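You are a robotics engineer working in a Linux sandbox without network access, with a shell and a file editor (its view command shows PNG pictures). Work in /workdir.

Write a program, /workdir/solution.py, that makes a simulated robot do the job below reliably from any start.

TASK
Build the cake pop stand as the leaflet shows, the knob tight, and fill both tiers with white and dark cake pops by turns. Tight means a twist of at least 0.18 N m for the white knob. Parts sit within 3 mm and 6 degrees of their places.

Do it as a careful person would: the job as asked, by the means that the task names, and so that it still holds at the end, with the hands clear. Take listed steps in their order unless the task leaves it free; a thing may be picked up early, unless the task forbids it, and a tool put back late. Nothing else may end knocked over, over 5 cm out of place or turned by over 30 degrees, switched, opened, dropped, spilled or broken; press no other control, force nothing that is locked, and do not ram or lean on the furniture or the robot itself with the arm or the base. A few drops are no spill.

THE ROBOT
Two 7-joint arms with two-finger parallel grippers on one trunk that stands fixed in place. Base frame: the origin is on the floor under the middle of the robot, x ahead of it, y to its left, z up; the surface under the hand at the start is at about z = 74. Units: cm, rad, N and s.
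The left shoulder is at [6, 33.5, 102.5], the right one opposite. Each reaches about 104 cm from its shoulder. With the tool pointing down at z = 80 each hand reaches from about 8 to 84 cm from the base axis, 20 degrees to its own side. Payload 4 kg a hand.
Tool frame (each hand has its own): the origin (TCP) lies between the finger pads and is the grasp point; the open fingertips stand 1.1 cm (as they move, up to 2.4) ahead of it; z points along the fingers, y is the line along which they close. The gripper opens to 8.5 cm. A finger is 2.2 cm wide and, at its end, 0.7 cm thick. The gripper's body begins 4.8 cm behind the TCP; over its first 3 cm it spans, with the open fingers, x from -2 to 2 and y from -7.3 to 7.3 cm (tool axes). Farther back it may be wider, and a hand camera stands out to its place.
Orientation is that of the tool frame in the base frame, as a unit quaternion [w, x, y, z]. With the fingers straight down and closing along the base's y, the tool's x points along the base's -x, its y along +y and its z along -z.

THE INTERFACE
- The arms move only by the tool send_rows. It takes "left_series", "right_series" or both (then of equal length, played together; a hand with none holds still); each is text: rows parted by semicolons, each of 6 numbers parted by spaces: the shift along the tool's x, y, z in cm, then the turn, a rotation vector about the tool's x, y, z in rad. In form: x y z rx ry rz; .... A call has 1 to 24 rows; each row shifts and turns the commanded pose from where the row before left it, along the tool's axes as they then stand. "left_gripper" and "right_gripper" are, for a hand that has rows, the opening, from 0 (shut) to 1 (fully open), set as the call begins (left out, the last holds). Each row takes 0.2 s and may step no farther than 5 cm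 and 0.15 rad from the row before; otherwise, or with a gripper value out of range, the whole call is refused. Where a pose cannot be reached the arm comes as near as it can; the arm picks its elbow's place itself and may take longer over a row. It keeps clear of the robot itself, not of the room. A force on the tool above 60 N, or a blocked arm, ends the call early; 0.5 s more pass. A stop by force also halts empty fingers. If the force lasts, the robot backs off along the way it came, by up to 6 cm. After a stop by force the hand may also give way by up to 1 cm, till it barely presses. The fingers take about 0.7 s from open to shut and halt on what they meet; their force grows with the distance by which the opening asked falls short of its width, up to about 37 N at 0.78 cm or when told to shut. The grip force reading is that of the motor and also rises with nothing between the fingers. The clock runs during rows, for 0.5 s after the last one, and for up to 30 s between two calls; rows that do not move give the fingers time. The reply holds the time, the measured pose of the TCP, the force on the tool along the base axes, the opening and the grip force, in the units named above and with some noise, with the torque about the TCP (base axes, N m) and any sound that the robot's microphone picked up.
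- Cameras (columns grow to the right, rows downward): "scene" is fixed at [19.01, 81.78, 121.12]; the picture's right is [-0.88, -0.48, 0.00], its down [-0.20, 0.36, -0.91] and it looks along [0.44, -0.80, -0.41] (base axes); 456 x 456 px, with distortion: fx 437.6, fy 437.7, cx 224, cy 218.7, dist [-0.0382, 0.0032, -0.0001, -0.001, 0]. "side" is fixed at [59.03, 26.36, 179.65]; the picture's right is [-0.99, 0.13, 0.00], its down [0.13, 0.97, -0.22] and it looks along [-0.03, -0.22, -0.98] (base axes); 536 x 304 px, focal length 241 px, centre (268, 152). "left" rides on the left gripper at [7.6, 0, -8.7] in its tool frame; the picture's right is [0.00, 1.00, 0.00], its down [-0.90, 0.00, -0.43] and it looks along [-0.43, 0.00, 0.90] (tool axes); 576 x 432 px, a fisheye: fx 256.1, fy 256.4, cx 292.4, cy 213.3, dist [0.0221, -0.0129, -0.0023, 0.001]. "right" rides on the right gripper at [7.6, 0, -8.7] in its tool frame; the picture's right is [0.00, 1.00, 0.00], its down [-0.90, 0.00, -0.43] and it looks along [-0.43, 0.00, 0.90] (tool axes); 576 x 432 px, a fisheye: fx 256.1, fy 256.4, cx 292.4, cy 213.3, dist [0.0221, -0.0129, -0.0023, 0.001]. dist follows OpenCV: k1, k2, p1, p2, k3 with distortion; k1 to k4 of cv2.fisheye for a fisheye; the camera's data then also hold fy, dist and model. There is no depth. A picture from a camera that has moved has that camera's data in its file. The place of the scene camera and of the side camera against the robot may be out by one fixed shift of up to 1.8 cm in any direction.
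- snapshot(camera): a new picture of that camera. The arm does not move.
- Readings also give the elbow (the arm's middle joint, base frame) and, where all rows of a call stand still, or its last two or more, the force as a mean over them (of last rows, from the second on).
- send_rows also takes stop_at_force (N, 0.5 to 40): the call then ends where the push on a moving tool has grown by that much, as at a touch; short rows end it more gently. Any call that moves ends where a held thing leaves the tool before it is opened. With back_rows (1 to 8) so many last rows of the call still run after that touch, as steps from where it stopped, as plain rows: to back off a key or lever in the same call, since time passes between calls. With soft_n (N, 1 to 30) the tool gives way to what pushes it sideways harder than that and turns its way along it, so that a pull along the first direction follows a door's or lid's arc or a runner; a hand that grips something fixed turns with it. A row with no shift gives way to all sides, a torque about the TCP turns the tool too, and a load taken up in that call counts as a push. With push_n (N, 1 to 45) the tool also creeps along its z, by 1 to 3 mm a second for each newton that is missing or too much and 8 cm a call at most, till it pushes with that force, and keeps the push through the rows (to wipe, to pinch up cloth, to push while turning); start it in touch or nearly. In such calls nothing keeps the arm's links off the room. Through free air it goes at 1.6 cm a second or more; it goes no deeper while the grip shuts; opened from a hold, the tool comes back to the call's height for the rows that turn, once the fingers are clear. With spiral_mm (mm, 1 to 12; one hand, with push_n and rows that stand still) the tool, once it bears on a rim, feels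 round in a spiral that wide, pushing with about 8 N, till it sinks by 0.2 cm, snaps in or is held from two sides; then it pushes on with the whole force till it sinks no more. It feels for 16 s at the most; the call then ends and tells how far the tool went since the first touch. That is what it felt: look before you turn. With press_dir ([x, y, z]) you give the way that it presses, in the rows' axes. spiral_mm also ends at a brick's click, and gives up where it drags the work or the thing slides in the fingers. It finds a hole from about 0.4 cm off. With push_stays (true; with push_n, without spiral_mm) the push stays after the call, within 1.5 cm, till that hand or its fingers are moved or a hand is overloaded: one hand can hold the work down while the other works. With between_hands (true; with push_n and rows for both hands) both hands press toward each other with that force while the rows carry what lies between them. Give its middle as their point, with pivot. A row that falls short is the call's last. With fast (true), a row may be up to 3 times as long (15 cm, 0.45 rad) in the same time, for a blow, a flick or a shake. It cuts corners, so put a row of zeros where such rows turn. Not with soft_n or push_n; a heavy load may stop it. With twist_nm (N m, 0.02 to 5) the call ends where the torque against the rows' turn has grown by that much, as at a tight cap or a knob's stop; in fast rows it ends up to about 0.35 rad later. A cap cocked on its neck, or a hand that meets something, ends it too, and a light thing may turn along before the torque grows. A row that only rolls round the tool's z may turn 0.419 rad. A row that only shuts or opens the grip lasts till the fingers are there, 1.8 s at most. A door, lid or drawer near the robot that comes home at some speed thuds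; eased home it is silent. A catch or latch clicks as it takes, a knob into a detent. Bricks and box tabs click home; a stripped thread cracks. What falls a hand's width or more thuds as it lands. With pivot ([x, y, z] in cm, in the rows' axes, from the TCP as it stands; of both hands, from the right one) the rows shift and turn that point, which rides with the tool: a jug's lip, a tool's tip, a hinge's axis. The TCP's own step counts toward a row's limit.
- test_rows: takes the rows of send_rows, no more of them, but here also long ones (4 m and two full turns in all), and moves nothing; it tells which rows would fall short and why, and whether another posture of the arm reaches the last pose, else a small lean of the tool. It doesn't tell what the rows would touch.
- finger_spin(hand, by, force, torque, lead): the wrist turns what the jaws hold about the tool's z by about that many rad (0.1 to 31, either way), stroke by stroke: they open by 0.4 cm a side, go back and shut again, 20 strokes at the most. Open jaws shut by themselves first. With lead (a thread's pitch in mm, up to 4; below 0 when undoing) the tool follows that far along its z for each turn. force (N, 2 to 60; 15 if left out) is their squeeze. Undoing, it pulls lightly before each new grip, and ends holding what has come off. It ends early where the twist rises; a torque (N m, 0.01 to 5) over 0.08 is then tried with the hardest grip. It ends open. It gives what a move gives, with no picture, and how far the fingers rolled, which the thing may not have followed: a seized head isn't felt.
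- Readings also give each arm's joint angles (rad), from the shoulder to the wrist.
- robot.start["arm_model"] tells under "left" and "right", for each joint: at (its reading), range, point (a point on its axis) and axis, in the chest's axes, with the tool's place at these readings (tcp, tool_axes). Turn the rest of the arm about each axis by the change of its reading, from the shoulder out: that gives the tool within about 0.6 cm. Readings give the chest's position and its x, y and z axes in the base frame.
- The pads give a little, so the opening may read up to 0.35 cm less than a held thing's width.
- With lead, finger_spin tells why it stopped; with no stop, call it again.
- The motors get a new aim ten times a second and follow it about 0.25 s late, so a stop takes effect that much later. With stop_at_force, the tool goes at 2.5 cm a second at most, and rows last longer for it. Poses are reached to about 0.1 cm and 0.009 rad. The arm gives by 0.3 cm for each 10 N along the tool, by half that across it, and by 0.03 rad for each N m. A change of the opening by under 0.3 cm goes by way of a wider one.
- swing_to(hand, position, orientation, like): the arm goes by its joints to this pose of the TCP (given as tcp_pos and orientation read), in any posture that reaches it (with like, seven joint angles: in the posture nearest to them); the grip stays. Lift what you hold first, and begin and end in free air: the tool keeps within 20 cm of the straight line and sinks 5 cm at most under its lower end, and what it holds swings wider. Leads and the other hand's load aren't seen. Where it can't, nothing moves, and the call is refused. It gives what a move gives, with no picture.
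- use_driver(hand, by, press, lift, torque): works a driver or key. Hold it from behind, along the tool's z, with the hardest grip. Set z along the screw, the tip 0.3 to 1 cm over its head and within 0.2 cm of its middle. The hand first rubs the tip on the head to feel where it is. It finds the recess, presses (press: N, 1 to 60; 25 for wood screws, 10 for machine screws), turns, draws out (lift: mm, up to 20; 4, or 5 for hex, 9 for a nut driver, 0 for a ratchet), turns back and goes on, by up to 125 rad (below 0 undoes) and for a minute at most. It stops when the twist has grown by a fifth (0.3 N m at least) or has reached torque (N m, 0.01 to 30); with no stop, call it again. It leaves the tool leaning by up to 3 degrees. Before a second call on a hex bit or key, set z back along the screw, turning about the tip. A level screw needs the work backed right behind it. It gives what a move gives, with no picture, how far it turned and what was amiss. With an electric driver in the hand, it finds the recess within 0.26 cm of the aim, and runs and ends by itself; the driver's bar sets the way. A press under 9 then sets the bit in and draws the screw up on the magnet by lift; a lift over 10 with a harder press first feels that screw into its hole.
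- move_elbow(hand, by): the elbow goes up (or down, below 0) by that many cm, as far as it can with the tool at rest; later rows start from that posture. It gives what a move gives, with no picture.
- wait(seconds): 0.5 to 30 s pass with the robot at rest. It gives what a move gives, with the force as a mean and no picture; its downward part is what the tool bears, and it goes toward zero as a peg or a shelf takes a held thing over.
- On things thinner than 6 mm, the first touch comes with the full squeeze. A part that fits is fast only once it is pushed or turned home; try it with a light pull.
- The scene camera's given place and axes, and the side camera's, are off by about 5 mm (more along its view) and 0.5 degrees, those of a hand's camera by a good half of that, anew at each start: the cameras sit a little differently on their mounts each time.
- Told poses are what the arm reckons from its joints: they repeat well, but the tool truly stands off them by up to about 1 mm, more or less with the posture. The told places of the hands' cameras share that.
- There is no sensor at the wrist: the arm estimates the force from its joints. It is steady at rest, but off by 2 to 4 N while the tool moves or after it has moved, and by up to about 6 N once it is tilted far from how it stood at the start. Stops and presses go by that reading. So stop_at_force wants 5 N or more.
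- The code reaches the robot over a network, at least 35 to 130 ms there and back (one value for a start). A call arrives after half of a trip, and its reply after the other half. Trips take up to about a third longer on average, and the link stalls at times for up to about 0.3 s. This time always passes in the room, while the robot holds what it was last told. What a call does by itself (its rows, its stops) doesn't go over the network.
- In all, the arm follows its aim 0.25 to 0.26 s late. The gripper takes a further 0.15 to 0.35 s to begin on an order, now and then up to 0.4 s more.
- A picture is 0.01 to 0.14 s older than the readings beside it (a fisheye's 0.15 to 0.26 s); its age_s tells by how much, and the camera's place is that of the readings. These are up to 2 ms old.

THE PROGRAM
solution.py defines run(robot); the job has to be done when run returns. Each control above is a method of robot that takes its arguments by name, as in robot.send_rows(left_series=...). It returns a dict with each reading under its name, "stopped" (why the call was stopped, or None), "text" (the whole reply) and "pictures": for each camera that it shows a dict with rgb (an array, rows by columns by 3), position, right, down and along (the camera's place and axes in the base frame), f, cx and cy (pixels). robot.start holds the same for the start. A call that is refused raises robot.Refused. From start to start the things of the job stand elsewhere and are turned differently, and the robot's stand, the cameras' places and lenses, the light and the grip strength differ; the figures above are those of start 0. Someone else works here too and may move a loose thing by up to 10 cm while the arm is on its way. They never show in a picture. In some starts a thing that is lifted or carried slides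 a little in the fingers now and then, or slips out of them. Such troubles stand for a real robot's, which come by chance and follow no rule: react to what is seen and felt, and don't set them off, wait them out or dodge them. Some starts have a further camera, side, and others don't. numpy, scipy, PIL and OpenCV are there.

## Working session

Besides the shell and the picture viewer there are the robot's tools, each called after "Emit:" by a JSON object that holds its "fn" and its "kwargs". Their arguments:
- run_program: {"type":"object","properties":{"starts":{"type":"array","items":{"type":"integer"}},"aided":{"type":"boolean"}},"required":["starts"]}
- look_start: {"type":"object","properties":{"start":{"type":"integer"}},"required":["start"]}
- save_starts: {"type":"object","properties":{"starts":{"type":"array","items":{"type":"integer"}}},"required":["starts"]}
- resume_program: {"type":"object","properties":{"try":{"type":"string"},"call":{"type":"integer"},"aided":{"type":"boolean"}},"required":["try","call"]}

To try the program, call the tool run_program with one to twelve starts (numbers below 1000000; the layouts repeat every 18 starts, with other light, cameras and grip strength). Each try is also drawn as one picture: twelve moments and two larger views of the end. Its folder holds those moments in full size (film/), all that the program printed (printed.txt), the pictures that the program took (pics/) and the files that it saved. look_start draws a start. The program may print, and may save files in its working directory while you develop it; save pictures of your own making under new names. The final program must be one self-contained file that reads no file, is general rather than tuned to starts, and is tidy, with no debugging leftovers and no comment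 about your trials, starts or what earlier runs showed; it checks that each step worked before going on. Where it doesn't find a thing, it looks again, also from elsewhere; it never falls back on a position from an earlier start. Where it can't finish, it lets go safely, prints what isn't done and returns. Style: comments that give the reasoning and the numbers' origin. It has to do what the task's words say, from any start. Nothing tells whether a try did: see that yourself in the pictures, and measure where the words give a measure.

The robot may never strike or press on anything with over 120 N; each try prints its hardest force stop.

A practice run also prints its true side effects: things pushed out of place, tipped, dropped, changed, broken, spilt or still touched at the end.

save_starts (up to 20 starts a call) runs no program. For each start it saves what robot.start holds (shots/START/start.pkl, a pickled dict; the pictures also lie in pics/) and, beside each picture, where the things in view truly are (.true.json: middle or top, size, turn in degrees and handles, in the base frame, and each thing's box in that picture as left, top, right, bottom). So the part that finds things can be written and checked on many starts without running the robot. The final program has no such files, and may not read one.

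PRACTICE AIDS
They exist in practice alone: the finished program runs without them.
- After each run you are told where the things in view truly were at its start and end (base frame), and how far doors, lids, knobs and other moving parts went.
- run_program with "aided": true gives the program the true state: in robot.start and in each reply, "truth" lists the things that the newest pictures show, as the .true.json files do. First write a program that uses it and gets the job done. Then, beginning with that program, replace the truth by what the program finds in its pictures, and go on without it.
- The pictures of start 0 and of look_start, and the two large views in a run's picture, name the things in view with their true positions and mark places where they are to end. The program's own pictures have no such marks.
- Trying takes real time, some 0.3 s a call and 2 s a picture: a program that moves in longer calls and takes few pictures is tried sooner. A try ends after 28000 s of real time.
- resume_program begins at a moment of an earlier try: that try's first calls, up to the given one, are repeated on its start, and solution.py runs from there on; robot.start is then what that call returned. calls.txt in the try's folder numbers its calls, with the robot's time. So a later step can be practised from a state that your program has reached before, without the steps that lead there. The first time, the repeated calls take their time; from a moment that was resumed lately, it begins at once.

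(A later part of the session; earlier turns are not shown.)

```bash
cd /workdir && cat src/g_find.py
```

```text
# ------------------------------------------------------------------ finding things

CELL = 0.25
GRID = np.stack(np.meshgrid(np.arange(28, 100, CELL), np.arange(-52, 68, CELL), [0.0], indexing='ij'), -1)[:, :, 0]


def trust(view, points):
    """Near and steep views count most."""
    sight = view.position - points
    distance = norm(sight)
    return ramp(sight[..., 2] / distance, 0.4, 0.9) * np.minimum(25 / distance, 1.2) ** 2


def fuse(views, points, score):
    """The mean over the views of score(view, points), which is NaN where a view can't tell."""
    total, weights = 0.0, 0.15      # a lone poor view is not believed
    for view in views:
        value = score(view, points)
        weight = trust(view, points) * np.isfinite(value)
        total, weights = total + weight * np.nan_to_num(value), weights + weight
    return total / weights


def woodiness(view, points):
    return ramp(view.read(WARM, points), 0.2, 0.45)


def best_patch(plan, depth_inside, band, yaws=(0.0,)):
    """Where a shape best fits the plan: high within `band` of its border, low just outside.

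    depth_inside(x, y) tells how far inside the shape a point lies.  Returns score, x, y, yaw.
    """
    x, y = np.mgrid[-18:18 + CELL:CELL, -18:18 + CELL:CELL]
    found = []
    for yaw in yaws:
        depth = depth_inside(x * np.cos(yaw) + y * np.sin(yaw), y * np.cos(yaw) - x * np.sin(yaw))
        inside, outside = (depth > 0.1) & (depth < band), (depth < -0.2) & (depth > -0.3 - min(band, 1))
        score = cv2.filter2D(np.float32(plan), -1, np.float32(inside / inside.sum() - outside / outside.sum()))
        cell = np.unravel_index(score.argmax(), score.shape)
        found.append((score[cell], *GRID[cell][:2], yaw))
    return max(found)


def best_rectangle(plan, half, band):
    return best_patch(plan, lambda x, y: np.minimum(half[0] - abs(x), half[1] - abs(y)), band,
                      np.radians(np.arange(-90, 90, 3)))


def best_disc(plan, radius):
    return best_patch(plan, lambda x, y: radius - np.hypot(x, y), radius)[:3]


def hole_pattern_yaw(views, centre, ring, count):
    """The bearing of one of `count` holes that are spread evenly round a centre: each is dark, or has a pop in it."""
    yaws = np.radians(np.arange(0, 360 / count, 1.0))
    spokes = heading(yaws[:, None] + np.arange(count) * TAU / count)

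    def darkness(view, points):
        round_it = (view.read(LIGHT, points - 0.7 * spokes) + view.read(LIGHT, points + 0.7 * spokes)) / 2
        return 1 - view.read(LIGHT, points) / round_it

    def ball(view, points):
        return ball_votes(view, points.reshape(-1, 3)).max(0).reshape(points.shape[:-1])

    mouths = centre + ring * spokes
    balls = fuse(views, mouths + (STICK_LENGTH - HOLE_DEPTH) * UP, ball)
    return yaws[np.maximum(fuse(views, mouths, darkness), balls).sum(1).argmax()]


def near_views(views, point, count=5):
    """The views that show a point best."""
    merits = [trust(view, point) * view.sees(point + 1.5 * heading(np.arange(6) * TAU / 6)).mean() for view in views]
    return [views[i] for i in np.argsort(merits)[::-1][:count] if merits[i] > 0.03]


def find_wood(views):
    """The foot, the drying block, the loose tier and the leaflet; None for what isn't seen."""
    plan = fuse(views, GRID + (FOOT_TOP + 0.4) * UP, woodiness)
    foot = block = tier = leaflet = None
    score, x, y = best_disc(plan, FOOT_RADIUS)
    if score > 0.5:
        centre = np.array([x, y, FOOT_TOP])
        near = near_views(views, centre)
        yaw = wrap(hole_pattern_yaw(near, centre, FOOT_HOLE_RING, 6) - np.pi / 2, TAU / 6)
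        foot, _ = fit_slab(Foot(x, y, yaw), near)
        plan[norm(GRID - foot.middle) < FOOT_RADIUS + 1] = 0
    score, *place = best_rectangle(plan, BLOCK_HALF, 9)
    if score > 0.4:
        block, _ = fit_slab(Block(*place), near_views(views, np.array([*place[:2], BLOCK_TOP])))
        plan[np.all(abs(block.local(GRID)) < BLOCK_HALF + 1, -1)] = 0
    score, x, y = best_disc(plan, TIER_RADIUS)
    if score > 0.55:
        tier = Thing('tier', [x, y, TABLE + 0.2 + PARTS['tier'][1]])
        near = near_views(views, tier.origin)
        tier.spoke = heading(hole_pattern_yaw(near, tier.at(HUB_HEIGHT), TIER_HOLE_RING, 4))
        tier, _ = fit_thing(tier, near, [0.5, 0.5, 0.3, 1e-4, 1e-4, 0.05])
        plan[norm(GRID - at_height(tier.origin, 0)) < TIER_RADIUS + 1] = 0
    # The two brown pictures of the leaflet's lowest row are 20 cm apart, and at this
    # height they lie 1.9 cm behind its lower edge.
    score, x, y, yaw = best_patch(plan, lambda x, y: 2.8 - np.hypot(1.4 * x, abs(y) - 10), 3,
                                  np.radians(np.arange(-24, 25, 3)))
    if score > 0.35:
        leaflet = Leaflet(x - 1.9 * np.cos(yaw), y - 1.9 * np.sin(yaw), yaw)
        leaflet, _ = fit_slab(leaflet, near_views(views, leaflet.printed(0, 5)), (0.7, 0.7, 0.05), (9, 6, 4, 2.5))
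    return foot, block, tier, leaflet


def find_tray(views):
    """The tray, by its dark rim; the wooden things have dark edges too, and are left out."""
    points = GRID + (TRAY_RIM - 0.3) * UP
    wood = ndimage.binary_dilation(fuse(views, points, woodiness) > 0.3, iterations=5)
    plan = fuse(views, points, lambda view, points: 1 - view.read(LIGHT, points))
    ridge = np.clip(ndimage.white_tophat(plan, 7), 0, 0.15) / 0.15
    score, *place = best_rectangle(ridge * ~wood, TRAY_HALF, 0.6)
    if score > 0.15:
        return fit_slab(Tray(*place), near_views(views, np.array([*place[:2], TRAY_FLOOR])), reaches=(4, 2.5, 2))[0]


def find_cup(views):
    """The cup is the one blue thing: blue from its unglazed foot up to its rim."""
    def blueness(view, points):
        return np.fmin(*(ramp(view.read(WARM, points + z * UP), -0.06, -0.14) for z in (TABLE + 3, CUP_TOP - 0.3)))

    score, x, y = best_disc(fuse(views, GRID, blueness), CUP_RADIUS)
    if score > 0.1:
        near = near_views(views, np.array([x, y, CUP_TOP - 4]), 3)
        return fit_slab(Cup(x, y, 0.0), near, (2, 2, 1e-3), (20, 12, 6, 3))[0]


def peaks(score, least, count, gap=2.0):
    """The places of the highest local maxima in a plan."""
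    tops = np.argwhere((score == ndimage.maximum_filter(score, int(2 * gap / CELL))) & (score > least))
    return [GRID[tuple(cell)] for cell in sorted(tops, key=lambda cell: -score[tuple(cell)])[:count]]


def bright_disc(view, points, radius):
    """How well a plan shows a white disc that is brighter than its surroundings on every side."""
    light = view.read(LIGHT, points)
    steps = []
    for way in heading(np.arange(12) * TAU / 12)[:, :2] / CELL:
        inner, outer = (np.roll(light, np.int32(np.round(-way * r)), (0, 1)) for r in (radius - 0.5, radius + 0.5))
        steps.append(np.clip(np.log(inner / outer) / 0.15, -1, 1))
    colour = ndimage.gaussian_filter(view.read(WARM, points), 2, truncate=2)
    return np.mean(steps, 0) * ramp(abs(colour), 0.13, 0.07)


BALL_SIZES = np.geomspace(7, 36, 10)        # radii in pixels


def ball_maps(view):
    """For white and for dark, and for each of BALL_SIZES: how much each pixel looks like a ball's middle."""
    light, warm, yellow, _ = view.channels
    cream = ramp(warm, 0.04, 0.10) * ramp(warm, 0.42, 0.28) * ramp(light, 0.35, 0.5)
    # A dark ball is taken together with its white swirl.
    brown = ramp(light, 0.58, 0.42) * ramp(warm, 0.1, 0.2) * ramp(yellow, 0.09, 0.03)
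    brown = cv2.morphologyEx(np.float32(brown), cv2.MORPH_CLOSE, disc_kernel(7))
    maps = np.zeros((2, len(BALL_SIZES)) + view.size, np.float32)
    for i, size in enumerate(BALL_SIZES):
        reach = int(1.5 * size)
        distance = np.hypot(*np.mgrid[-reach:reach + 1, -reach:reach + 1]) / size
        inside, ring = distance < 0.95, (distance > 1.15) & (distance < 1.5)
        kernel = np.float32(inside / inside.sum() - ring / ring.sum())
        shows = cv2.filter2D(np.float32(view.free), -1, np.float32(inside / inside.sum())) > 0.85
        for j, plane in enumerate((cream * (1 - brown), brown)):
            maps[j, i] = np.where(shows, cv2.filter2D(np.float32(plane * view.free), -1, kernel), np.nan)
    return maps


def ball_votes(view, points):
    """Both colours' scores for a ball at each point; NaN out of view."""
    if view.ball_maps is None:
        view.ball_maps = np.float16(ball_maps(view))
    column, row = np.int32(view.project(points).round()).T
    size = view.focal[0] * BALL_RADIUS / norm(points - view.position)
    level = np.int32(np.interp(size, BALL_SIZES, np.arange(len(BALL_SIZES))).round())
    return np.float32(view.ball_maps[:, level, row.clip(0, view.size[0] - 1), column.clip(0, view.size[1] - 1)])


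def find_balls(views, world, count):
    """Up to `count` balls of each colour, as (colour, centre, score).

    A ball has to show at the same place in the room, and in the right size, from two
    sides.  Once it is found, the pixels it covers no longer vote, so that rays through two
    different balls can't make up a third.
    """
    layers = []
    for z in np.arange(TABLE + BALL_RADIUS, TIER_TOP + STICK_LENGTH, 0.7):
        points = GRID[::2, ::2].reshape(-1, 3) + z * UP
        liked = sum(np.nan_to_num(ball_votes(view, points)).max(0) > 0.25 for view in views)
        layers.append(points[liked >= 2])
    points = np.concatenate(layers)
    # A ball is clear of the fixtures, and only over the foot and the block can it be high up.
    holders = [slab.gap(points * [1, 1, 0] + TABLE * UP) for slab in (world.foot, world.block) if slab]
    upheld = (points[:, 2] < BLOCK_TOP + 2.5 * BALL_RADIUS) | (np.min(holders, 0) < 1.5)
    points = points[upheld & (world.room(points) > BALL_RADIUS - 0.7)]
    votes = np.array([ball_votes(view, points) for view in views])
    weights = np.array([trust(view, points) + 0.05 for view in views]) * np.isfinite(votes[:, 0])
    votes, wanted, balls = np.nan_to_num(votes), np.array([count, count]), []
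    while wanted.any() and len(points):
        score = np.sum(votes * weights[:, None], 0) / (weights.sum(0) + 0.5)
        score *= (np.sum((votes > 0.25) & (weights[:, None] > 0), 0) >= 2) & (wanted[:, None] > 0)
        colour, best = np.unravel_index(score.argmax(), score.shape)
        if score[colour, best] < 0.17:
            break
        centre = points[best]
        balls.append((COLOURS[colour], centre, score[colour, best]))
        wanted[colour] -= 1
        weights[:, norm(points - centre) < 2.3] = 0
        for i, view in enumerate(views):
            sight = centre - view.position
            weights[i, angle_between(points - view.position, sight) < 1.2 * BALL_RADIUS / norm(sight)] = 0
    return balls


def directions(count):
    """Unit vectors spread evenly over the sphere."""
    z = np.linspace(-1, 1, count)
    return heading(np.arange(count) * np.pi * (3 - np.sqrt(5))) * np.sqrt(1 - z * z)[:, None] + z[:, None] * UP


def stick_scores(views, world, centre, axes, balls):
    """For each axis, how well a thin white line runs that way from a ball."""
    points = centre + np.linspace(2.1, STICK_LENGTH - 0.3, 12)[:, None] * axes[:, None]

    def ridge(view, points):
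        aside = 0.5 * unit(np.cross(axes[:, None], points - view.position))
        light, warm = ([view.read(channel, points + side * aside) for side in (0, 1, -1)] for channel in (LIGHT, WARM))
        brighter = np.log(light[0] / np.maximum(*light[1:]))
        whiter = np.minimum(*warm[1:]) - warm[0]
        value = np.clip(np.maximum(brighter / 0.08, whiter / 0.15), -0.3, 1)
        return np.where(over_balls(points, balls, view) | world.hides(view, points), np.nan, value)

    return fuse(views, points, ridge).mean(1)


def find_stick(views, world, centre, balls):
    """The axis of the stick on a loose ball, and its score."""
    axes = directions(12000)
    gaps = world.room(centre + np.linspace(2, STICK_LENGTH, 9)[:, None] * axes[:, None]).min(1)
    # A loose stick goes through nothing, and rests on something.  It points up only where
    # it leans on the foot or the block, and then by 45 degrees at most.
    possible = (gaps > -0.2) & (axes[:, 2] < 0.7)
    axes, afloat = axes[possible], ramp(abs(gaps[possible] - STICK_RADIUS), 0, 2.0) ** 0.5
    scores = stick_scores(views, world, centre, axes, balls) * (1 - 0.4 * afloat)
    return axes[scores.argmax()], scores.max()


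def fit_ball(colour, centre, views, spread=(0.4, 0.4, 0.4), reaches=(6, 4, 2.5, 2)):
    return Fit(views, lambda origin, view: Thing(colour, origin).ball_edges(view), centre, spread, reaches)


def find_pops(views, world):
    """The cake pops, five of each colour at most."""
    balls = []
    for colour, centre, score in find_balls(views, world, 7):
        fit = fit_ball(colour, centre, near_views(views, centre))
        # Patches of print or shade can pass for a ball's colour, but have no round outline.
        if fit.support > 0.4:
            balls.append((score * fit.support, Thing(colour, fit.values)))
    balls = [ball for _, ball in sorted(balls, key=lambda pair: -pair[0])]
    balls = [ball for colour in COLOURS for ball in [ball for ball in balls if ball.kind == colour][:5]]
    pops = []
    for ball in balls:
        hole, near = world.hole_of(ball), near_views(views, ball.origin)
        if hole:
            # A ball's height shows less well than the hole's depth tells it.
            centre = at_height(ball.origin, hole.ball[2]) if ball.origin[2] < hole.ball[2] + 0.5 else ball.origin
            pops.append(Thing(ball.kind, centre, hole.mouth - hole.depth * UP - centre))
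            continue
        # Shade under a ball makes it seem up to 0.4 cm higher than it lies.
        lying = at_height(ball.origin, world.floor(ball.origin) + BALL_RADIUS)
        if norm(lying - ball.origin) < 0.55:
            ball.origin = fit_ball(ball.kind, lying, near, (0.3, 0.3, 1e-3), (3, 2)).values
        axis, _ = find_stick(near, world, ball.origin, [other.origin for other in balls])
        pops.append(Thing(ball.kind, ball.origin, axis))
    return pops


def still_stands(pop, views):
    """Whether any one near view shows a ball of the pop's colour where it stood."""
    points = pop.origin + np.vstack([np.zeros(3), 0.4 * heading(np.arange(6) * TAU / 6)])
    return any(np.any(ball_votes(view, points)[COLOURS.index(pop.kind)] > 0.55) for view in near_views(views, pop.origin))


def resting_poses(kind, place, world):
    """How a small part may rest at a place."""
    length = PARTS[kind][1]
    return [Thing(kind, at_height(place, world.floor(at_height(place, BLOCK_TOP + 1)) + length))]


def find_part(kind, views, world):
    """The column, the collar or the knob; None if it isn't seen."""
    radius, length = PARTS[kind]

    def likeness(view, points):
        if kind == 'collar':
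            return ndimage.gaussian_filter(ramp(view.read(YELLOW, points), 0.2, 0.45), 3, truncate=2)
        return bright_disc(view, points, radius - 0.25 * (kind == 'knob'))

    found = []
    for place in peaks(fuse(views, GRID + (TABLE + 0.2 + length) * UP, likeness), 0.2, 4):
        near = near_views(views, at_height(place, TABLE + length))
        for guess in resting_poses(kind, place, world):
            thing, fit = fit_thing(guess, near, [0.4, 0.4] + [1e-3] * 4)
            found.append((fit.support, thing))
    # The column passes for the knob with a support of up to 0.5, but is found first.
    found = [(support, thing) for support, thing in found
             if support > 0.45 and all(other.gap(thing.at(length / 2)) > 0.5 for other in world.obstacles()[1:])]
    return max(found, key=lambda pair: pair[0])[1] if found else None


def find_on_rod(kind, views, world):
    """A part that sits on the rod, or None."""
    guess = world.seat(kind)
    near = near_views(views, guess.origin)
    if kind == 'tier':
        guess.spoke = heading(hole_pattern_yaw(near, guess.at(HUB_HEIGHT), TIER_HOLE_RING, 4))
    thing, fit = fit_thing(guess, near, [0.1, 0.1, 0.4, 1e-3, 1e-3, 0.02], (9, 6, 4, 2.5, 2))
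    print('   on rod', kind, fit.values.round(2), fit.seen, '%.2f' % fit.support)
    return thing if fit.support > 0.5 else None


# ------------------------------------------------------------------ second looks

def hide_thing(view, thing):
    if thing.is_pop:
        view.hide(ball_outline(thing.origin, BALL_RADIUS, view, 16, None, 0).points)
        view.hide(np.vstack([edge.points for edge in flanks(thing.origin, thing.end, STICK_RADIUS, view, 2, None, 0)]))
    else:
        view.hide(thing.beads()[:, :3])


def resight(thing, view, world):
    """A resting thing anew from one close picture, or None if it is no longer there.

    What it rests on gives its height, which one picture could not.
    """
    def outline(values, view):
        edges = placed(values).ball_edges(view) if thing.is_pop else placed(values).outline(view)
        return [edge.only(~world.hides(view, edge.points)) for edge in edges]

    def placed(values):
        return thing.nudged(np.array([*values[:2], 0, 0, 0, values[2]]))

    fit = Fit([view], outline, np.zeros(3), [0.4, 0.4, 0.06], (9, 6, 4, 2.5, 2))
    print('   resight', thing.kind, fit.values.round(2), fit.seen, '%.2f' % fit.support)
    if fit.seen < 12 or fit.support < 0.4 or norm(fit.values[:2]) > 0.9:
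        return None
    seen, hole = placed(fit.values), world.hole_of(thing)
    if hole:
        return Thing(seen.kind, seen.origin, hole.mouth - hole.depth * UP - seen.origin)
    if seen.is_pop:
        balls = [other.origin for other in world.things if other.is_pop]
        axis, score = find_stick([view], world, seen.origin, balls)
        print('   lying stick %.2f was %.2f' % (score, stick_scores([view], world, seen.origin, seen.axis[None], balls)[0]), 'turned %.1f' % np.degrees(angle_between(axis, seen.axis)), (axis - seen.axis).round(2))
        if score > max(stick_scores([view], world, seen.origin, seen.axis[None], balls)[0] + 0.15, 0.4):
            return Thing(seen.kind, seen.origin, axis)
    return seen


def sight_held(arm, view):
    """The held thing as the hand's camera shows it, or None.

    Between the pads a thing can slide, pivot and roll, but it stays in the middle.  One
    picture tells depth poorly, so a shift is put down to the thing's weight where it can be.
    """
    load, sideways = arm.load, arm.pose.axes[:, 1]
    down = unit(sideways * sideways[2] - UP)
    lever = load.origin - arm.pose.tcp - (fingertip(arm.width) - 1) * arm.pose.ahead

    def placed(values):
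        slide, drift, pivot, roll = values
        shift = slide * down + drift * np.cross(sideways, down) + turn(pivot * sideways) @ lever - lever
        return load.nudged(np.concatenate([shift, pivot * sideways + roll * load.axis]))

    def outline(values, view):
        return placed(values).ball_edges(view) if load.is_pop else placed(values).outline(view)

    def merit(fit):
        return fit.support * ramp(fit.seen, 6, 14) - 0.15 * norm(fit.values[:2]) - 0.5 * abs(fit.values[2])

    def best_fit(slides, drifts, pivots, spread):
        # The tier's hub rolls by up to 10 degrees as the fingers shut.
        starts = itertools.product(slides, drifts, pivots, (0, -0.15, 0.15) if load.kind == 'tier' else (0,))
        return max((Fit([view], outline, start, spread, swell=1.5 if load.is_pop else 0.5) for start in starts), key=merit)

    # A grasp is off by about 0.1 cm in any direction; three times that is a slide.
    fit = best_fit([0], [0], [0], [0.1, 0.1, 0.004, 0.06])
    print('   held', load.kind, fit.values.round(2), fit.error.round(2), fit.seen, '%.2f %.2f' % (fit.support, fit.swell))
    if fit.support < 0.55 or norm(fit.values[:2]) > 0.3:
        slid = best_fit([0, 0.5, 1.0], [0], [0], [0.25, 0.08, 0.004, 0.06])
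        print('   slid?', slid.values.round(2), slid.error.round(2), slid.seen, '%.2f %.2f' % (slid.support, slid.swell))
        fit = slid if merit(slid) > merit(fit) - 0.05 else fit
    if fit.support < 0.5:
        # A ball looks the same however it has pivoted.
        ball = load.is_pop and arm.width > 1
        loose = best_fit([0, 0.5, 1.0], [-0.5, 0, 0.5], [0] if ball else [-0.25, 0, 0.25],
                         [0.25, 0.25, 0.004 if ball else 0.1, 0.06])
        print('   loose?', loose.values.round(2), loose.error.round(2), loose.seen, '%.2f %.2f' % (loose.support, loose.swell))
        fit = loose if merit(loose) > merit(fit) + 0.15 else fit
    if merit(fit) > 0.3:
        return placed(fit.values)


def sight_stick(pop, view, world):
    """A held pop with its stick as the picture shows it, or None.  The tip has to show against wood."""
    if not view.mark_wood(pop.end):
        return None
    axes = directions(120000)
    axes = axes[angle_between(axes, pop.axis) < 0.35]
    balls = [thing.origin for thing in world.things + [pop] if thing.is_pop]
    tips = pop.origin + STICK_LENGTH * axes
    sights = unit(tips - view.position)
    aside = unit(np.cross(axes, sights))
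    onward = np.cross(sights, aside)

    points = pop.origin + np.linspace(3, STICK_LENGTH - 0.3, 10)[:, None, None] * axes
    light, warm = ([view.read(channel, points + 0.45 * side * aside) for side in (0, 1, -1)] for channel in (LIGHT, WARM))
    whiter = (np.minimum(*warm[1:]) - warm[0]) / 0.3
    # Against the table the shaft is lighter or darker, as the light falls.
    apart = np.maximum(light[0] - np.maximum(*light[1:]), np.minimum(*light[1:]) - light[0]) / 0.12
    evidence = np.clip(np.maximum(whiter, apart * (abs(warm[0]) < 0.25)), 0, 1)
    evidence[over_balls(points, balls, view)] = np.nan
    shaft = np.nansum(evidence, 0) / (np.isfinite(evidence).sum(0) + 1)

    # The stick ends where there is wood all round it.
    last = [tips - distance * onward for distance in (0, 0.2, 0.4)]
    past = [tips + 0.42 * (np.cos(angle) * onward + np.sin(angle) * aside) for angle in (-1.4, -0.7, 0, 0, 0.7, 1.4)]
    ending = np.nan_to_num(view.read(NOT_WOOD, np.array(last)).mean(0) - view.read(NOT_WOOD, np.array(past)).mean(0))

    # Other sticks are in view too, so the farther it has turned, the clearer it has to show.
    best = np.argmax(shaft + ending - 2 * angle_between(axes, pop.axis))
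    guess = Thing(pop.kind, pop.origin, axes[best])

    def placed(values):
        return guess.nudged(np.concatenate([np.zeros(3), guess.frame[:, :2] @ values]))

    fit = Fit([view], lambda values, view: placed(values).tip_edges(view), np.zeros(2), [0.03, 0.03], (3, 2.5, 2))
    print('   stick', '%.2f %.2f' % (shaft[best], ending[best]), fit.values.round(3), fit.seen, '%.2f %.2f' % (fit.support, fit.swell), 'turned %.1f' % np.degrees(angle_between(placed(fit.values).axis, pop.axis)))
    if shaft[best] > 0.35 and ending[best] > 0.45 and fit.support > 0.55:
        return placed(fit.values)


def sight_slab(slab, view, world):
    """The foot or the block anew from one picture, or None if it is no longer there."""
    for thing in world.things + [world.seat(kind) for kind in world.built]:
        hide_thing(view, thing)
    seen, fit = fit_slab(slab, [view], (0.4, 0.4, 0.02), (9, 6, 4, 2.5, 2))
    print('   slab', (seen.values - slab.values).round(2), fit.seen, '%.2f' % fit.support)
    return seen if fit.support > 0.4 else None


def sight_hole(hole, view):
    """A hole's mouth by the middle of its dark spot, or None.  The dark begins 0.15 cm down, under the countersink."""
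    shifts = level_patch(1.0, 0.04)
    light = view.read(LIGHT, hole.mouth - 0.15 * UP + shifts)
    if np.isfinite(light).mean() < 0.4:
        return None
    shade = np.nan_to_num(1 - light / np.nanmedian(light))
    smooth = ndimage.gaussian_filter(shade, 2.5)
    darkest = np.unravel_index(np.argmax(smooth - 0.1 * norm(shifts) ** 2), smooth.shape)
    spot = norm(shifts - shifts[darkest])
    weights = np.maximum(shade - 0.55 * smooth[darkest], 0) * (spot < 0.45)
    if smooth[darkest] > 0.25 and norm(shifts[darkest]) < 0.75 and np.isfinite(light[spot < 0.25]).all():
        print('   hole', np.average(shifts.reshape(-1, 3), 0, weights.ravel()).round(2), '%.2f' % smooth[darkest])
        return hole.mouth + np.average(shifts.reshape(-1, 3), 0, weights.ravel())
```

```bash
cd /workdir && cat src/d_things.py src/e_world.py
```

```text
# ------------------------------------------------------------------ the things of the job
# All sizes are in cm, measured from pictures and by touch.

TABLE = 74.0
TRAY_HALF = np.array([10.0, 11.5])
TRAY_FLOOR, TRAY_RIM = TABLE + 0.4, TABLE + 1.1
BLOCK_HALF = np.array([9.0, 12.2])
BLOCK_TOP = TABLE + 3.6
BLOCK_HOLES = np.array([[x, y] for x, ys in ((-7, (-7, 0, 7)), (0, (-10.5, -3.5, 3.5, 10.5)), (7, (-7, 0, 7)))
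                        for y in ys])
FOOT_RADIUS, FOOT_TOP, FOOT_HOLE_RING = 9.5, TABLE + 2.8, 7.7
ROD_RADIUS, ROD_TOP = 0.4, TABLE + 13.5
TIER_RADIUS, TIER_HOLE_RING, HUB_HEIGHT = 5.2, 3.9, 2.0
HOLE_DEPTH, BLOCK_HOLE_DEPTH = 2.0, 3.05
BALL_RADIUS, STICK_RADIUS, STICK_LENGTH = 1.55, 0.2, 9.45      # length from the ball's centre
CUP_RADIUS, CUP_TOP = 5.0, TABLE + 12
COLOURS = ('white', 'dark')

# The parts in the leaflet's order, each with its radius where it is gripped and its height.
PARTS = {'column': (1.5, 4.0), 'tier': (1.4, 4.4), 'collar': (1.1, 1.2), 'knob': (1.45, 3.0)}
# How the small parts show, with their rounded edges: the edges of the top and the underside
# (distance from the top, radius), and the straight stretches of the side (from, to, radius).
# The knob is domed, and bulges near its top.
PROFILES = {'column': ((0, 1.43), (4.0, 1.45), [(0.3, 3.7, 1.5)]),
            'collar': ((0, 0.99), (1.2, 0.93), [(0.3, 0.9, 0.97)]),
            'knob': ((0.18, 1.1), (3.0, 1.22), [(0.7, 1.2, 1.42), (2.0, 2.8, 1.23)])}
BORE_RADIUS = 0.47
NAMES = {'white': 'white cake pop', 'dark': 'dark cake pop', 'column': 'white column', 'tier': 'upper tier',
         'collar': 'brass collar', 'knob': 'white knob'}
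# The height of each part's underside in the finished stand.
SEATS = dict(zip(PARTS, FOOT_TOP + np.cumsum([0] + [height for _, height in PARTS.values()])))
TIER_TOP = SEATS['collar'] - HUB_HEIGHT


def beyond(*overs):
    """The distance from a solid, given how far a point lies beyond faces that are square to each other."""
    return np.sqrt(sum(np.maximum(over, 0) ** 2 for over in overs)) + np.minimum(np.maximum.reduce(overs), 0)


def cylinder_gap(points, origin, axis, radius, length):
    offset = points - origin
    along = offset @ axis
    aside = np.sqrt(np.maximum(np.einsum('...i,...i', offset, offset) - along ** 2, 0))
    return beyond(aside - radius, abs(along - length / 2) - length / 2)


def beads(points, radius=0.0):
    """Spheres as rows of x, y, z and radius."""
    points = np.reshape(points, (-1, 3))
    return np.column_stack([points, np.full(len(points), radius)])


def rim(centre, axis, radius):
    return beads(circle(centre, axis, radius, int(7 * radius) + 4, None, 0).points)


class Thing:
    """A part or a cake pop.

    origin is the middle of a part's top, or of a pop's ball.  axis runs from there through
    the thing, and points down once it is in place.  spoke points at one of the tier's holes.

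    Like every obstacle it has gap(points), the distance to its faces, and beads(), spheres
    along its edges.  Two solids can only meet with an edge or corner of one of them.
    """

    def __init__(self, kind, origin, axis=-UP, spoke=None):
        self.kind, self.is_pop = kind, kind in COLOURS
        self.radius, self.length = (BALL_RADIUS, STICK_LENGTH) if self.is_pop else PARTS[kind]
        self.origin, self.axis = np.array(origin, float), unit(axis)
        if spoke is None:
            spoke = heading(0.0) if abs(self.axis[2]) > 0.985 else UP
        self.spoke = unit(spoke - self.axis * (spoke @ self.axis))

    def at(self, distance):
        return self.origin + np.multiply.outer(distance, self.axis)

    @property
    def end(self):
        return self.at(self.length)

    @property
    def upright(self):
        return self.axis[2] < -0.985

    @property
    def frame(self):
        return np.column_stack([self.spoke, np.cross(self.axis, self.spoke), self.axis])

    def moved(self, rotation, shift):
        return Thing(self.kind, rotation @ self.origin + shift, rotation @ self.axis, rotation @ self.spoke)

    def nudged(self, values):
        """Shifted by values[:3] and turned about its origin by values[3:]."""
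        rotation = turn(values[3:])
        return Thing(self.kind, self.origin + values[:3], rotation @ self.axis, rotation @ self.spoke)

    def holes(self):
        """The tier's four holes."""
        side = np.cross(self.axis, self.spoke)
        return self.at(HUB_HEIGHT) + TIER_HOLE_RING * np.array([self.spoke, side, -self.spoke, -side])

    def cylinders(self):
        """Each as its distance from the origin, its radius and its length."""
        if self.is_pop:
            return [(0, STICK_RADIUS, STICK_LENGTH)]
        disc = [(HUB_HEIGHT, TIER_RADIUS, self.length - HUB_HEIGHT)] * (self.kind == 'tier')
        return [(0, self.radius, self.length)] + disc

    def gap(self, points):
        gaps = [cylinder_gap(points, self.at(start), self.axis, *size) for start, *size in self.cylinders()]
        return np.minimum.reduce(gaps + [norm(points - self.origin) - BALL_RADIUS] * self.is_pop)

    def beads(self):
        if self.is_pop:
            stick = beads(self.at(np.linspace(1.8, STICK_LENGTH - STICK_RADIUS, 9)), STICK_RADIUS)
            return np.vstack([beads(self.origin, BALL_RADIUS), stick])
        return np.vstack([rim(self.at(start + share * length), self.axis, radius)
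                          for start, radius, length in self.cylinders() for share in (0, 0.5, 1)])

    def outline(self, view):
        if self.is_pop:
            return self.ball_edges(view) + self.stick_edges(view)
        if self.kind == 'tier':
            return self.tier_edges(view)
        top, underside, stretches = PROFILES[self.kind]
        brass = self.kind == 'collar'
        cue = (YELLOW, 1) if brass else (ANY, 0)
        edges = []
        for (distance, radius), outward in ((top, -self.axis), (underside, self.axis)):
            centre = self.at(distance)
            face_shows = (view.position - centre) @ outward > 0
            edge = circle(centre, self.axis, radius, 24, *cue)
            # Between a face and the wall brass looks all alike, but white differs by its shade.
            edges.append(edge.only(edge.facing(view) != face_shows if brass else edge.facing(view) | face_shows))
            # The knob is closed at its top, and light falls through the short collar.
            dark_bore = self.kind == 'column' or self.kind == 'knob' and distance > 1
            edges.append(circle(centre, self.axis, BORE_RADIUS, 12, LIGHT, -1).only(face_shows and dark_bore))
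        steep = abs(unit(self.origin - view.position) @ self.axis) > 0.95
        for start, stop, radius in stretches:
            sides = flanks(self.at(start), self.at(stop), radius, view, 2 + int(2.5 * (stop - start)), *cue)
            edges += [side.only(not steep) for side in sides]
        return edges

    def tier_edges(self, view):
        face = self.at(HUB_HEIGHT)
        edges = wood_rim(lambda *cue: circle(face, self.axis, TIER_RADIUS, 48, *cue), view)
        edges += [hole_edge(hole, -self.axis) for hole in self.holes()]
        return edges + [circle(self.origin, self.axis, BORE_RADIUS, 12, LIGHT, -1)]

    def ball_edges(self, view):
        cue = (WARM, 0) if self.kind == 'white' else (SOLID, -1)
        return [ball_outline(self.origin, BALL_RADIUS, view, 48, *cue)]

    def stick_edges(self, view):
        edges = flanks(self.at(2.2), self.at(STICK_LENGTH - 0.4), STICK_RADIUS, view, 14, LIGHT, 1)
        for edge in edges:
            edge.only(~over_balls(edge.points, self.origin, view))
        return edges

    def tip_edges(self, view):
        """The last of the stick.  It is white, but near the wood it lies in the shade of its own ball."""
        end = circle(self.end, self.axis, STICK_RADIUS, 16, NOT_WOOD, 1)
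        return [end.only(end.facing(view)), *flanks(self.at(STICK_LENGTH - 2.5), self.at(STICK_LENGTH - 0.2),
                                                    STICK_RADIUS, view, 6, NOT_WOOD, 1)]


def over_balls(points, centres, view):
    """Which points show within the outline of one of these balls, whose swirl would mislead."""
    sights = np.reshape(centres, (-1, 3)) - view.position
    return np.any(unit(points - view.position) @ unit(sights).T > np.cos(1.2 * BALL_RADIUS / norm(sights)), -1)


def wood_rim(make, view):
    """The top edge of a wooden thing: against the table, or against its own darker wall."""
    far, near = make(WARM, 1), make(LIGHT, 1)
    return [far.only(~far.facing(view)), near.only(near.facing(view))]


def hole_edge(hole, up=UP):
    # A hole is countersunk; its dark part shows 0.33 cm in radius, just under the surface.
    return circle(hole - 0.09 * up, up, 0.33, 12, LIGHT, -1)


class Slab:
    """Something flat on the table: its middle (x, y) and its turn about the vertical."""

    def __init__(self, x, y, yaw):
        self.values = np.array([x, y, yaw], float)
        self.middle, self.yaw = np.array([x, y, 0.0]), yaw
        self.axes = turn(UP * yaw)

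    def centre(self, z):
        return at_height(self.middle, z)

    def point(self, xy, z):
        return self.middle + np.asarray(xy, float) @ self.axes[:, :2].T + z * UP

    def local(self, points):
        return ((points - self.middle) @ self.axes)[..., :2]

    def box_gap(self, points, half, top):
        x, y = np.moveaxis(abs(self.local(points)) - half, -1, 0)
        return beyond(x, y, points[..., 2] - top)

    def border(self, half, z):
        corners = self.point(half * np.array([[1, 1], [1, -1], [-1, -1], [-1, 1], [1, 1]]), z)
        return beads([np.linspace(a, b, 20, endpoint=False) for a, b in zip(corners, corners[1:])])

    def sides(self, half, z, channel, sign):
        edges = []
        for out in np.array([[1, 0], [0, 1], [-1, 0], [0, -1]]):
            along = out[::-1] * (half - 1.5)
            edges.append(line(self.point(out * half - along, z), self.point(out * half + along, z),
                              self.axes[:, :2] @ out, 16, channel, sign))
        return edges


class Foot(Slab):
    def holes(self):
        return self.point(FOOT_HOLE_RING * heading(np.pi / 2 + np.arange(6) * TAU / 6)[:, :2], FOOT_TOP)

    def gap(self, points):
        return cylinder_gap(points, self.centre(FOOT_TOP), -UP, FOOT_RADIUS, 20)

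    def beads(self):
        return rim(self.centre(FOOT_TOP), UP, FOOT_RADIUS)

    def outline(self, view):
        edges = wood_rim(lambda *cue: circle(self.centre(FOOT_TOP), UP, FOOT_RADIUS, 48, *cue), view)
        return edges + [hole_edge(hole) for hole in self.holes()]


class Rod(Foot):
    def gap(self, points):
        return cylinder_gap(points, self.centre(ROD_TOP), -UP, ROD_RADIUS, 20)

    def beads(self):
        return beads([self.centre(z) for z in np.linspace(FOOT_TOP, ROD_TOP - 0.25, 14)], ROD_RADIUS)


class Block(Slab):
    def holes(self):
        return self.point(BLOCK_HOLES, BLOCK_TOP)

    def gap(self, points):
        return self.box_gap(points, BLOCK_HALF, BLOCK_TOP)

    def beads(self):
        return self.border(BLOCK_HALF, BLOCK_TOP)

    def outline(self, view):
        edges = [edge for i in range(4)
                 for edge in wood_rim(lambda *cue: self.sides(BLOCK_HALF, BLOCK_TOP, *cue)[i], view)]
        return edges + [hole_edge(hole) for hole in self.holes()]


class Tray(Slab):
    def gap(self, points):
        hollow = np.minimum(-self.box_gap(points, TRAY_HALF - 0.5, 1000), points[..., 2] - TRAY_FLOOR)
        return np.maximum(self.box_gap(points, TRAY_HALF, TRAY_RIM), hollow)

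    def beads(self):
        return np.vstack([self.border(TRAY_HALF - inset, TRAY_RIM) for inset in (0, 0.5)])

    def outline(self, view):
        return [edge.only(~edge.facing(view)) for edge in self.sides(TRAY_HALF, TRAY_RIM, LIGHT, -1)]


class Leaflet(Slab):
    """An A3 card that leans back by 30 degrees; the middle is that of its lower edge."""
    HALF_WIDTH, HEIGHT, LEAN = 21.0, 30.5, np.pi / 6

    def __init__(self, x, y, yaw):
        super().__init__(x, y, yaw)
        self.card = self.axes @ turn([0, self.LEAN, 0])     # x: into the card, y: left, z: up the card

    def printed(self, left, up):
        return self.middle + TABLE * UP + self.card @ [0, left, up]

    def gap(self, points):
        """The card counts as solid from its face back, and as 0.5 cm larger than it is."""
        into, left, up = np.moveaxis((points - self.printed(0, 0)) @ self.card, -1, 0)
        return beyond(-into, abs(left) - self.HALF_WIDTH, up - self.HEIGHT) - 0.5

    def beads(self):
        return beads([self.printed(side * self.HALF_WIDTH, up) for side in (1, -1) for up in range(31)], 0.5)

    def outline(self, view):
        # The view from above is a brown disc; the stand beside it ends in a flatter arc.
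        disc = circle(self.printed(-10.1, 5.1), self.card[:, 0], 3.4, 24, WARM, 1)
        arc = circle(self.printed(10.0, 5.6), self.card[:, 0], 3.9, 36, WARM, 1)
        return [disc, arc.only(arc.outward @ self.card[:, 2] < -0.7)]


class Cup(Slab):
    """It stands at the edge of the pictures, so it counts as 0.5 cm wider than it is."""

    def gap(self, points):
        return cylinder_gap(points, self.centre(CUP_TOP), -UP, CUP_RADIUS + 0.5, 20)

    def beads(self):
        return rim(self.centre(CUP_TOP), UP, CUP_RADIUS + 0.5)

    def outline(self, view):
        top = circle(self.centre(CUP_TOP), UP, CUP_RADIUS, 36, WARM, -1)
        sides = flanks(self.centre(TABLE + 4), self.centre(CUP_TOP - 1), CUP_RADIUS - 0.2, view, 10, WARM, -1)
        return [top.only(~top.facing(view)), *sides]


class Bench:
    """The table, the wall behind it, and the next table to the right with other people's things."""

    def gap(self, points):
        return np.minimum.reduce([points[..., 2] - TABLE, 98 - points[..., 0],
                                  beyond(points[..., 1] + 60, points[..., 2] - (TABLE + 25))])

    def beads(self):
        return beads([])


def fit_slab(slab, views, spread=(0.5, 0.5, 0.04), reaches=(6, 4, 2.5, 2)):
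    fit = Fit(views, lambda values, view: type(slab)(*values).outline(view), slab.values, spread, reaches)
    return type(slab)(*fit.values), fit


def fit_thing(thing, views, spread, reaches=(6, 4, 2.5, 2)):
    fit = Fit(views, lambda values, view: thing.nudged(values).outline(view), np.zeros(6), spread, reaches)
    return thing.nudged(fit.values), fit


# ------------------------------------------------------------------ what is known of the room

class Hole:
    """A hole for a stick; colour is what the leaflet wants in it, or None in the drying block."""

    def __init__(self, owner, index, mouth, depth, colour):
        self.owner, self.index, self.mouth, self.depth, self.colour = owner, index, mouth, depth, colour
        self.ball = mouth + (STICK_LENGTH - depth) * UP

    def holds(self, pop):
        # A stick has some play in its hole, and may not have gone all the way in.
        return pop.is_pop and norm(pop.origin - self.ball - 0.3 * UP) < 1.3


class World:
    def __init__(self):
        self.foot = self.block = self.tray = self.leaflet = self.cup = None
        self.things = []        # the pops, and the parts that are not on the rod
        self.built = []         # the kinds of the parts on the rod
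        self.tier_turn = np.pi / 4      # from the foot's x axis to a hole of the tier, as the leaflet shows

    def seat(self, kind):
        """A part as it sits in the finished stand."""
        return Thing(kind, self.foot.centre(SEATS[kind] + PARTS[kind][1]), -UP, heading(self.foot.yaw + self.tier_turn))

    def next_part(self):
        return next((kind for kind in PARTS if kind not in self.built), None)

    def on_rod(self, thing):
        return not thing.is_pop and thing.upright and norm((thing.origin - self.foot.middle)[:2]) < 1

    def holes(self):
        """In the leaflet's view from above, the foot's left hole and the tier's far left one are dark."""
        owners = [('block', self.block.holes(), BLOCK_HOLE_DEPTH)] if self.block else []
        if 'tier' in self.built:
            owners.append(('tier', self.seat('tier').holes(), HOLE_DEPTH))
        owners.append(('foot', self.foot.holes(), HOLE_DEPTH))
        return [Hole(owner, i, mouth, depth, None if owner == 'block' else COLOURS[(i + 1) % 2])
                for owner, mouths, depth in owners for i, mouth in enumerate(mouths)]

    def pop_in(self, hole):
        return next(filter(hole.holds, self.things), None)

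    def filled(self, hole):
        """Whether a hole has the pop in it that the leaflet wants there."""
        return any(hole.holds(thing) and thing.kind == hole.colour for thing in self.things)

    def hole_of(self, thing):
        return next((hole for hole in self.holes() if hole.holds(thing)), None)

    def fixtures(self):
        found = [Bench()] + [slab for slab in (self.foot, self.block, self.tray, self.leaflet, self.cup) if slab]
        return found + [self.seat(kind) for kind in self.built]

    def obstacles(self, *without):
        rod = [Rod(*self.foot.values)] if self.foot else []
        return [obstacle for obstacle in self.fixtures() + rod + self.things if obstacle not in without]

    def room(self, points):
        """The free space round points, leaving the loose things out."""
        return np.minimum.reduce([fixture.gap(points) for fixture in self.fixtures()])

    def floor(self, point):
        """The height of the flat surface under a point."""
        heights = np.array([TIER_TOP, BLOCK_TOP, FOOT_TOP, TRAY_FLOOR, TABLE])
        heights = heights[heights < max(point[2], TABLE + 0.1)]
        return heights[np.argmax(self.room(at_height(point, 0) + (heights[:, None] - 0.05) * UP) < 0)]

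    def hides(self, view, points):
        """Which points the foot, the block or the tier hide: the line of sight comes out through their top."""
        tops = [(self.foot, FOOT_TOP), (self.block, BLOCK_TOP), ('tier' in self.built and self.seat('tier'), TIER_TOP)]
        sight, hidden = view.position - points, False
        for solid, top in tops:
            if solid:
                rise = top - 0.1 - points[..., 2:]
                hidden = hidden | ((rise[..., 0] > 0) & (solid.gap(points + sight * rise / sight[..., 2:]) < 0.3))
        return hidden


def box_gaps(points, boxes):
    """The distance from each point to the nearest of the boxes."""
    return beyond(*(np.maximum(boxes[:, 0, i] - points[..., i, None], points[..., i, None] - boxes[:, 1, i])
                    for i in range(3))).min(-1)


def gripper_gaps(poses, boxes, obstacles, held=None):
    """How near the gripper, with what it holds, comes to each obstacle: one column for each."""
    corners = np.vstack([beads(box_corners(box)) for box in boxes])
    spheres = np.vstack([corners, held.beads()]) if held else corners
    centres = poses.to_room(spheres[:, :3])
    low, high = boxes[:, 0].min(0) - 4, boxes[:, 1].max(0) + 4
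    columns = []
    for obstacle in obstacles:
        edges = obstacle.beads()
        # A pop is all beads, so the gripper's corners tell nothing new about it.
        first = len(corners) * getattr(obstacle, 'is_pop', False)
        faces = (obstacle.gap(centres[:, first:]) - spheres[first:, 3]).min(1, initial=9.0)
        local = poses.to_tool(edges[:, :3])
        near = np.all((local > low) & (local < high), -1)
        gaps = np.full(near.shape, 9.0)
        gaps[near] = box_gaps(local[near], boxes)
        columns.append(np.minimum(faces, (gaps - edges[:, 3]).min(1, initial=9.0)))
    return np.column_stack(columns)
```

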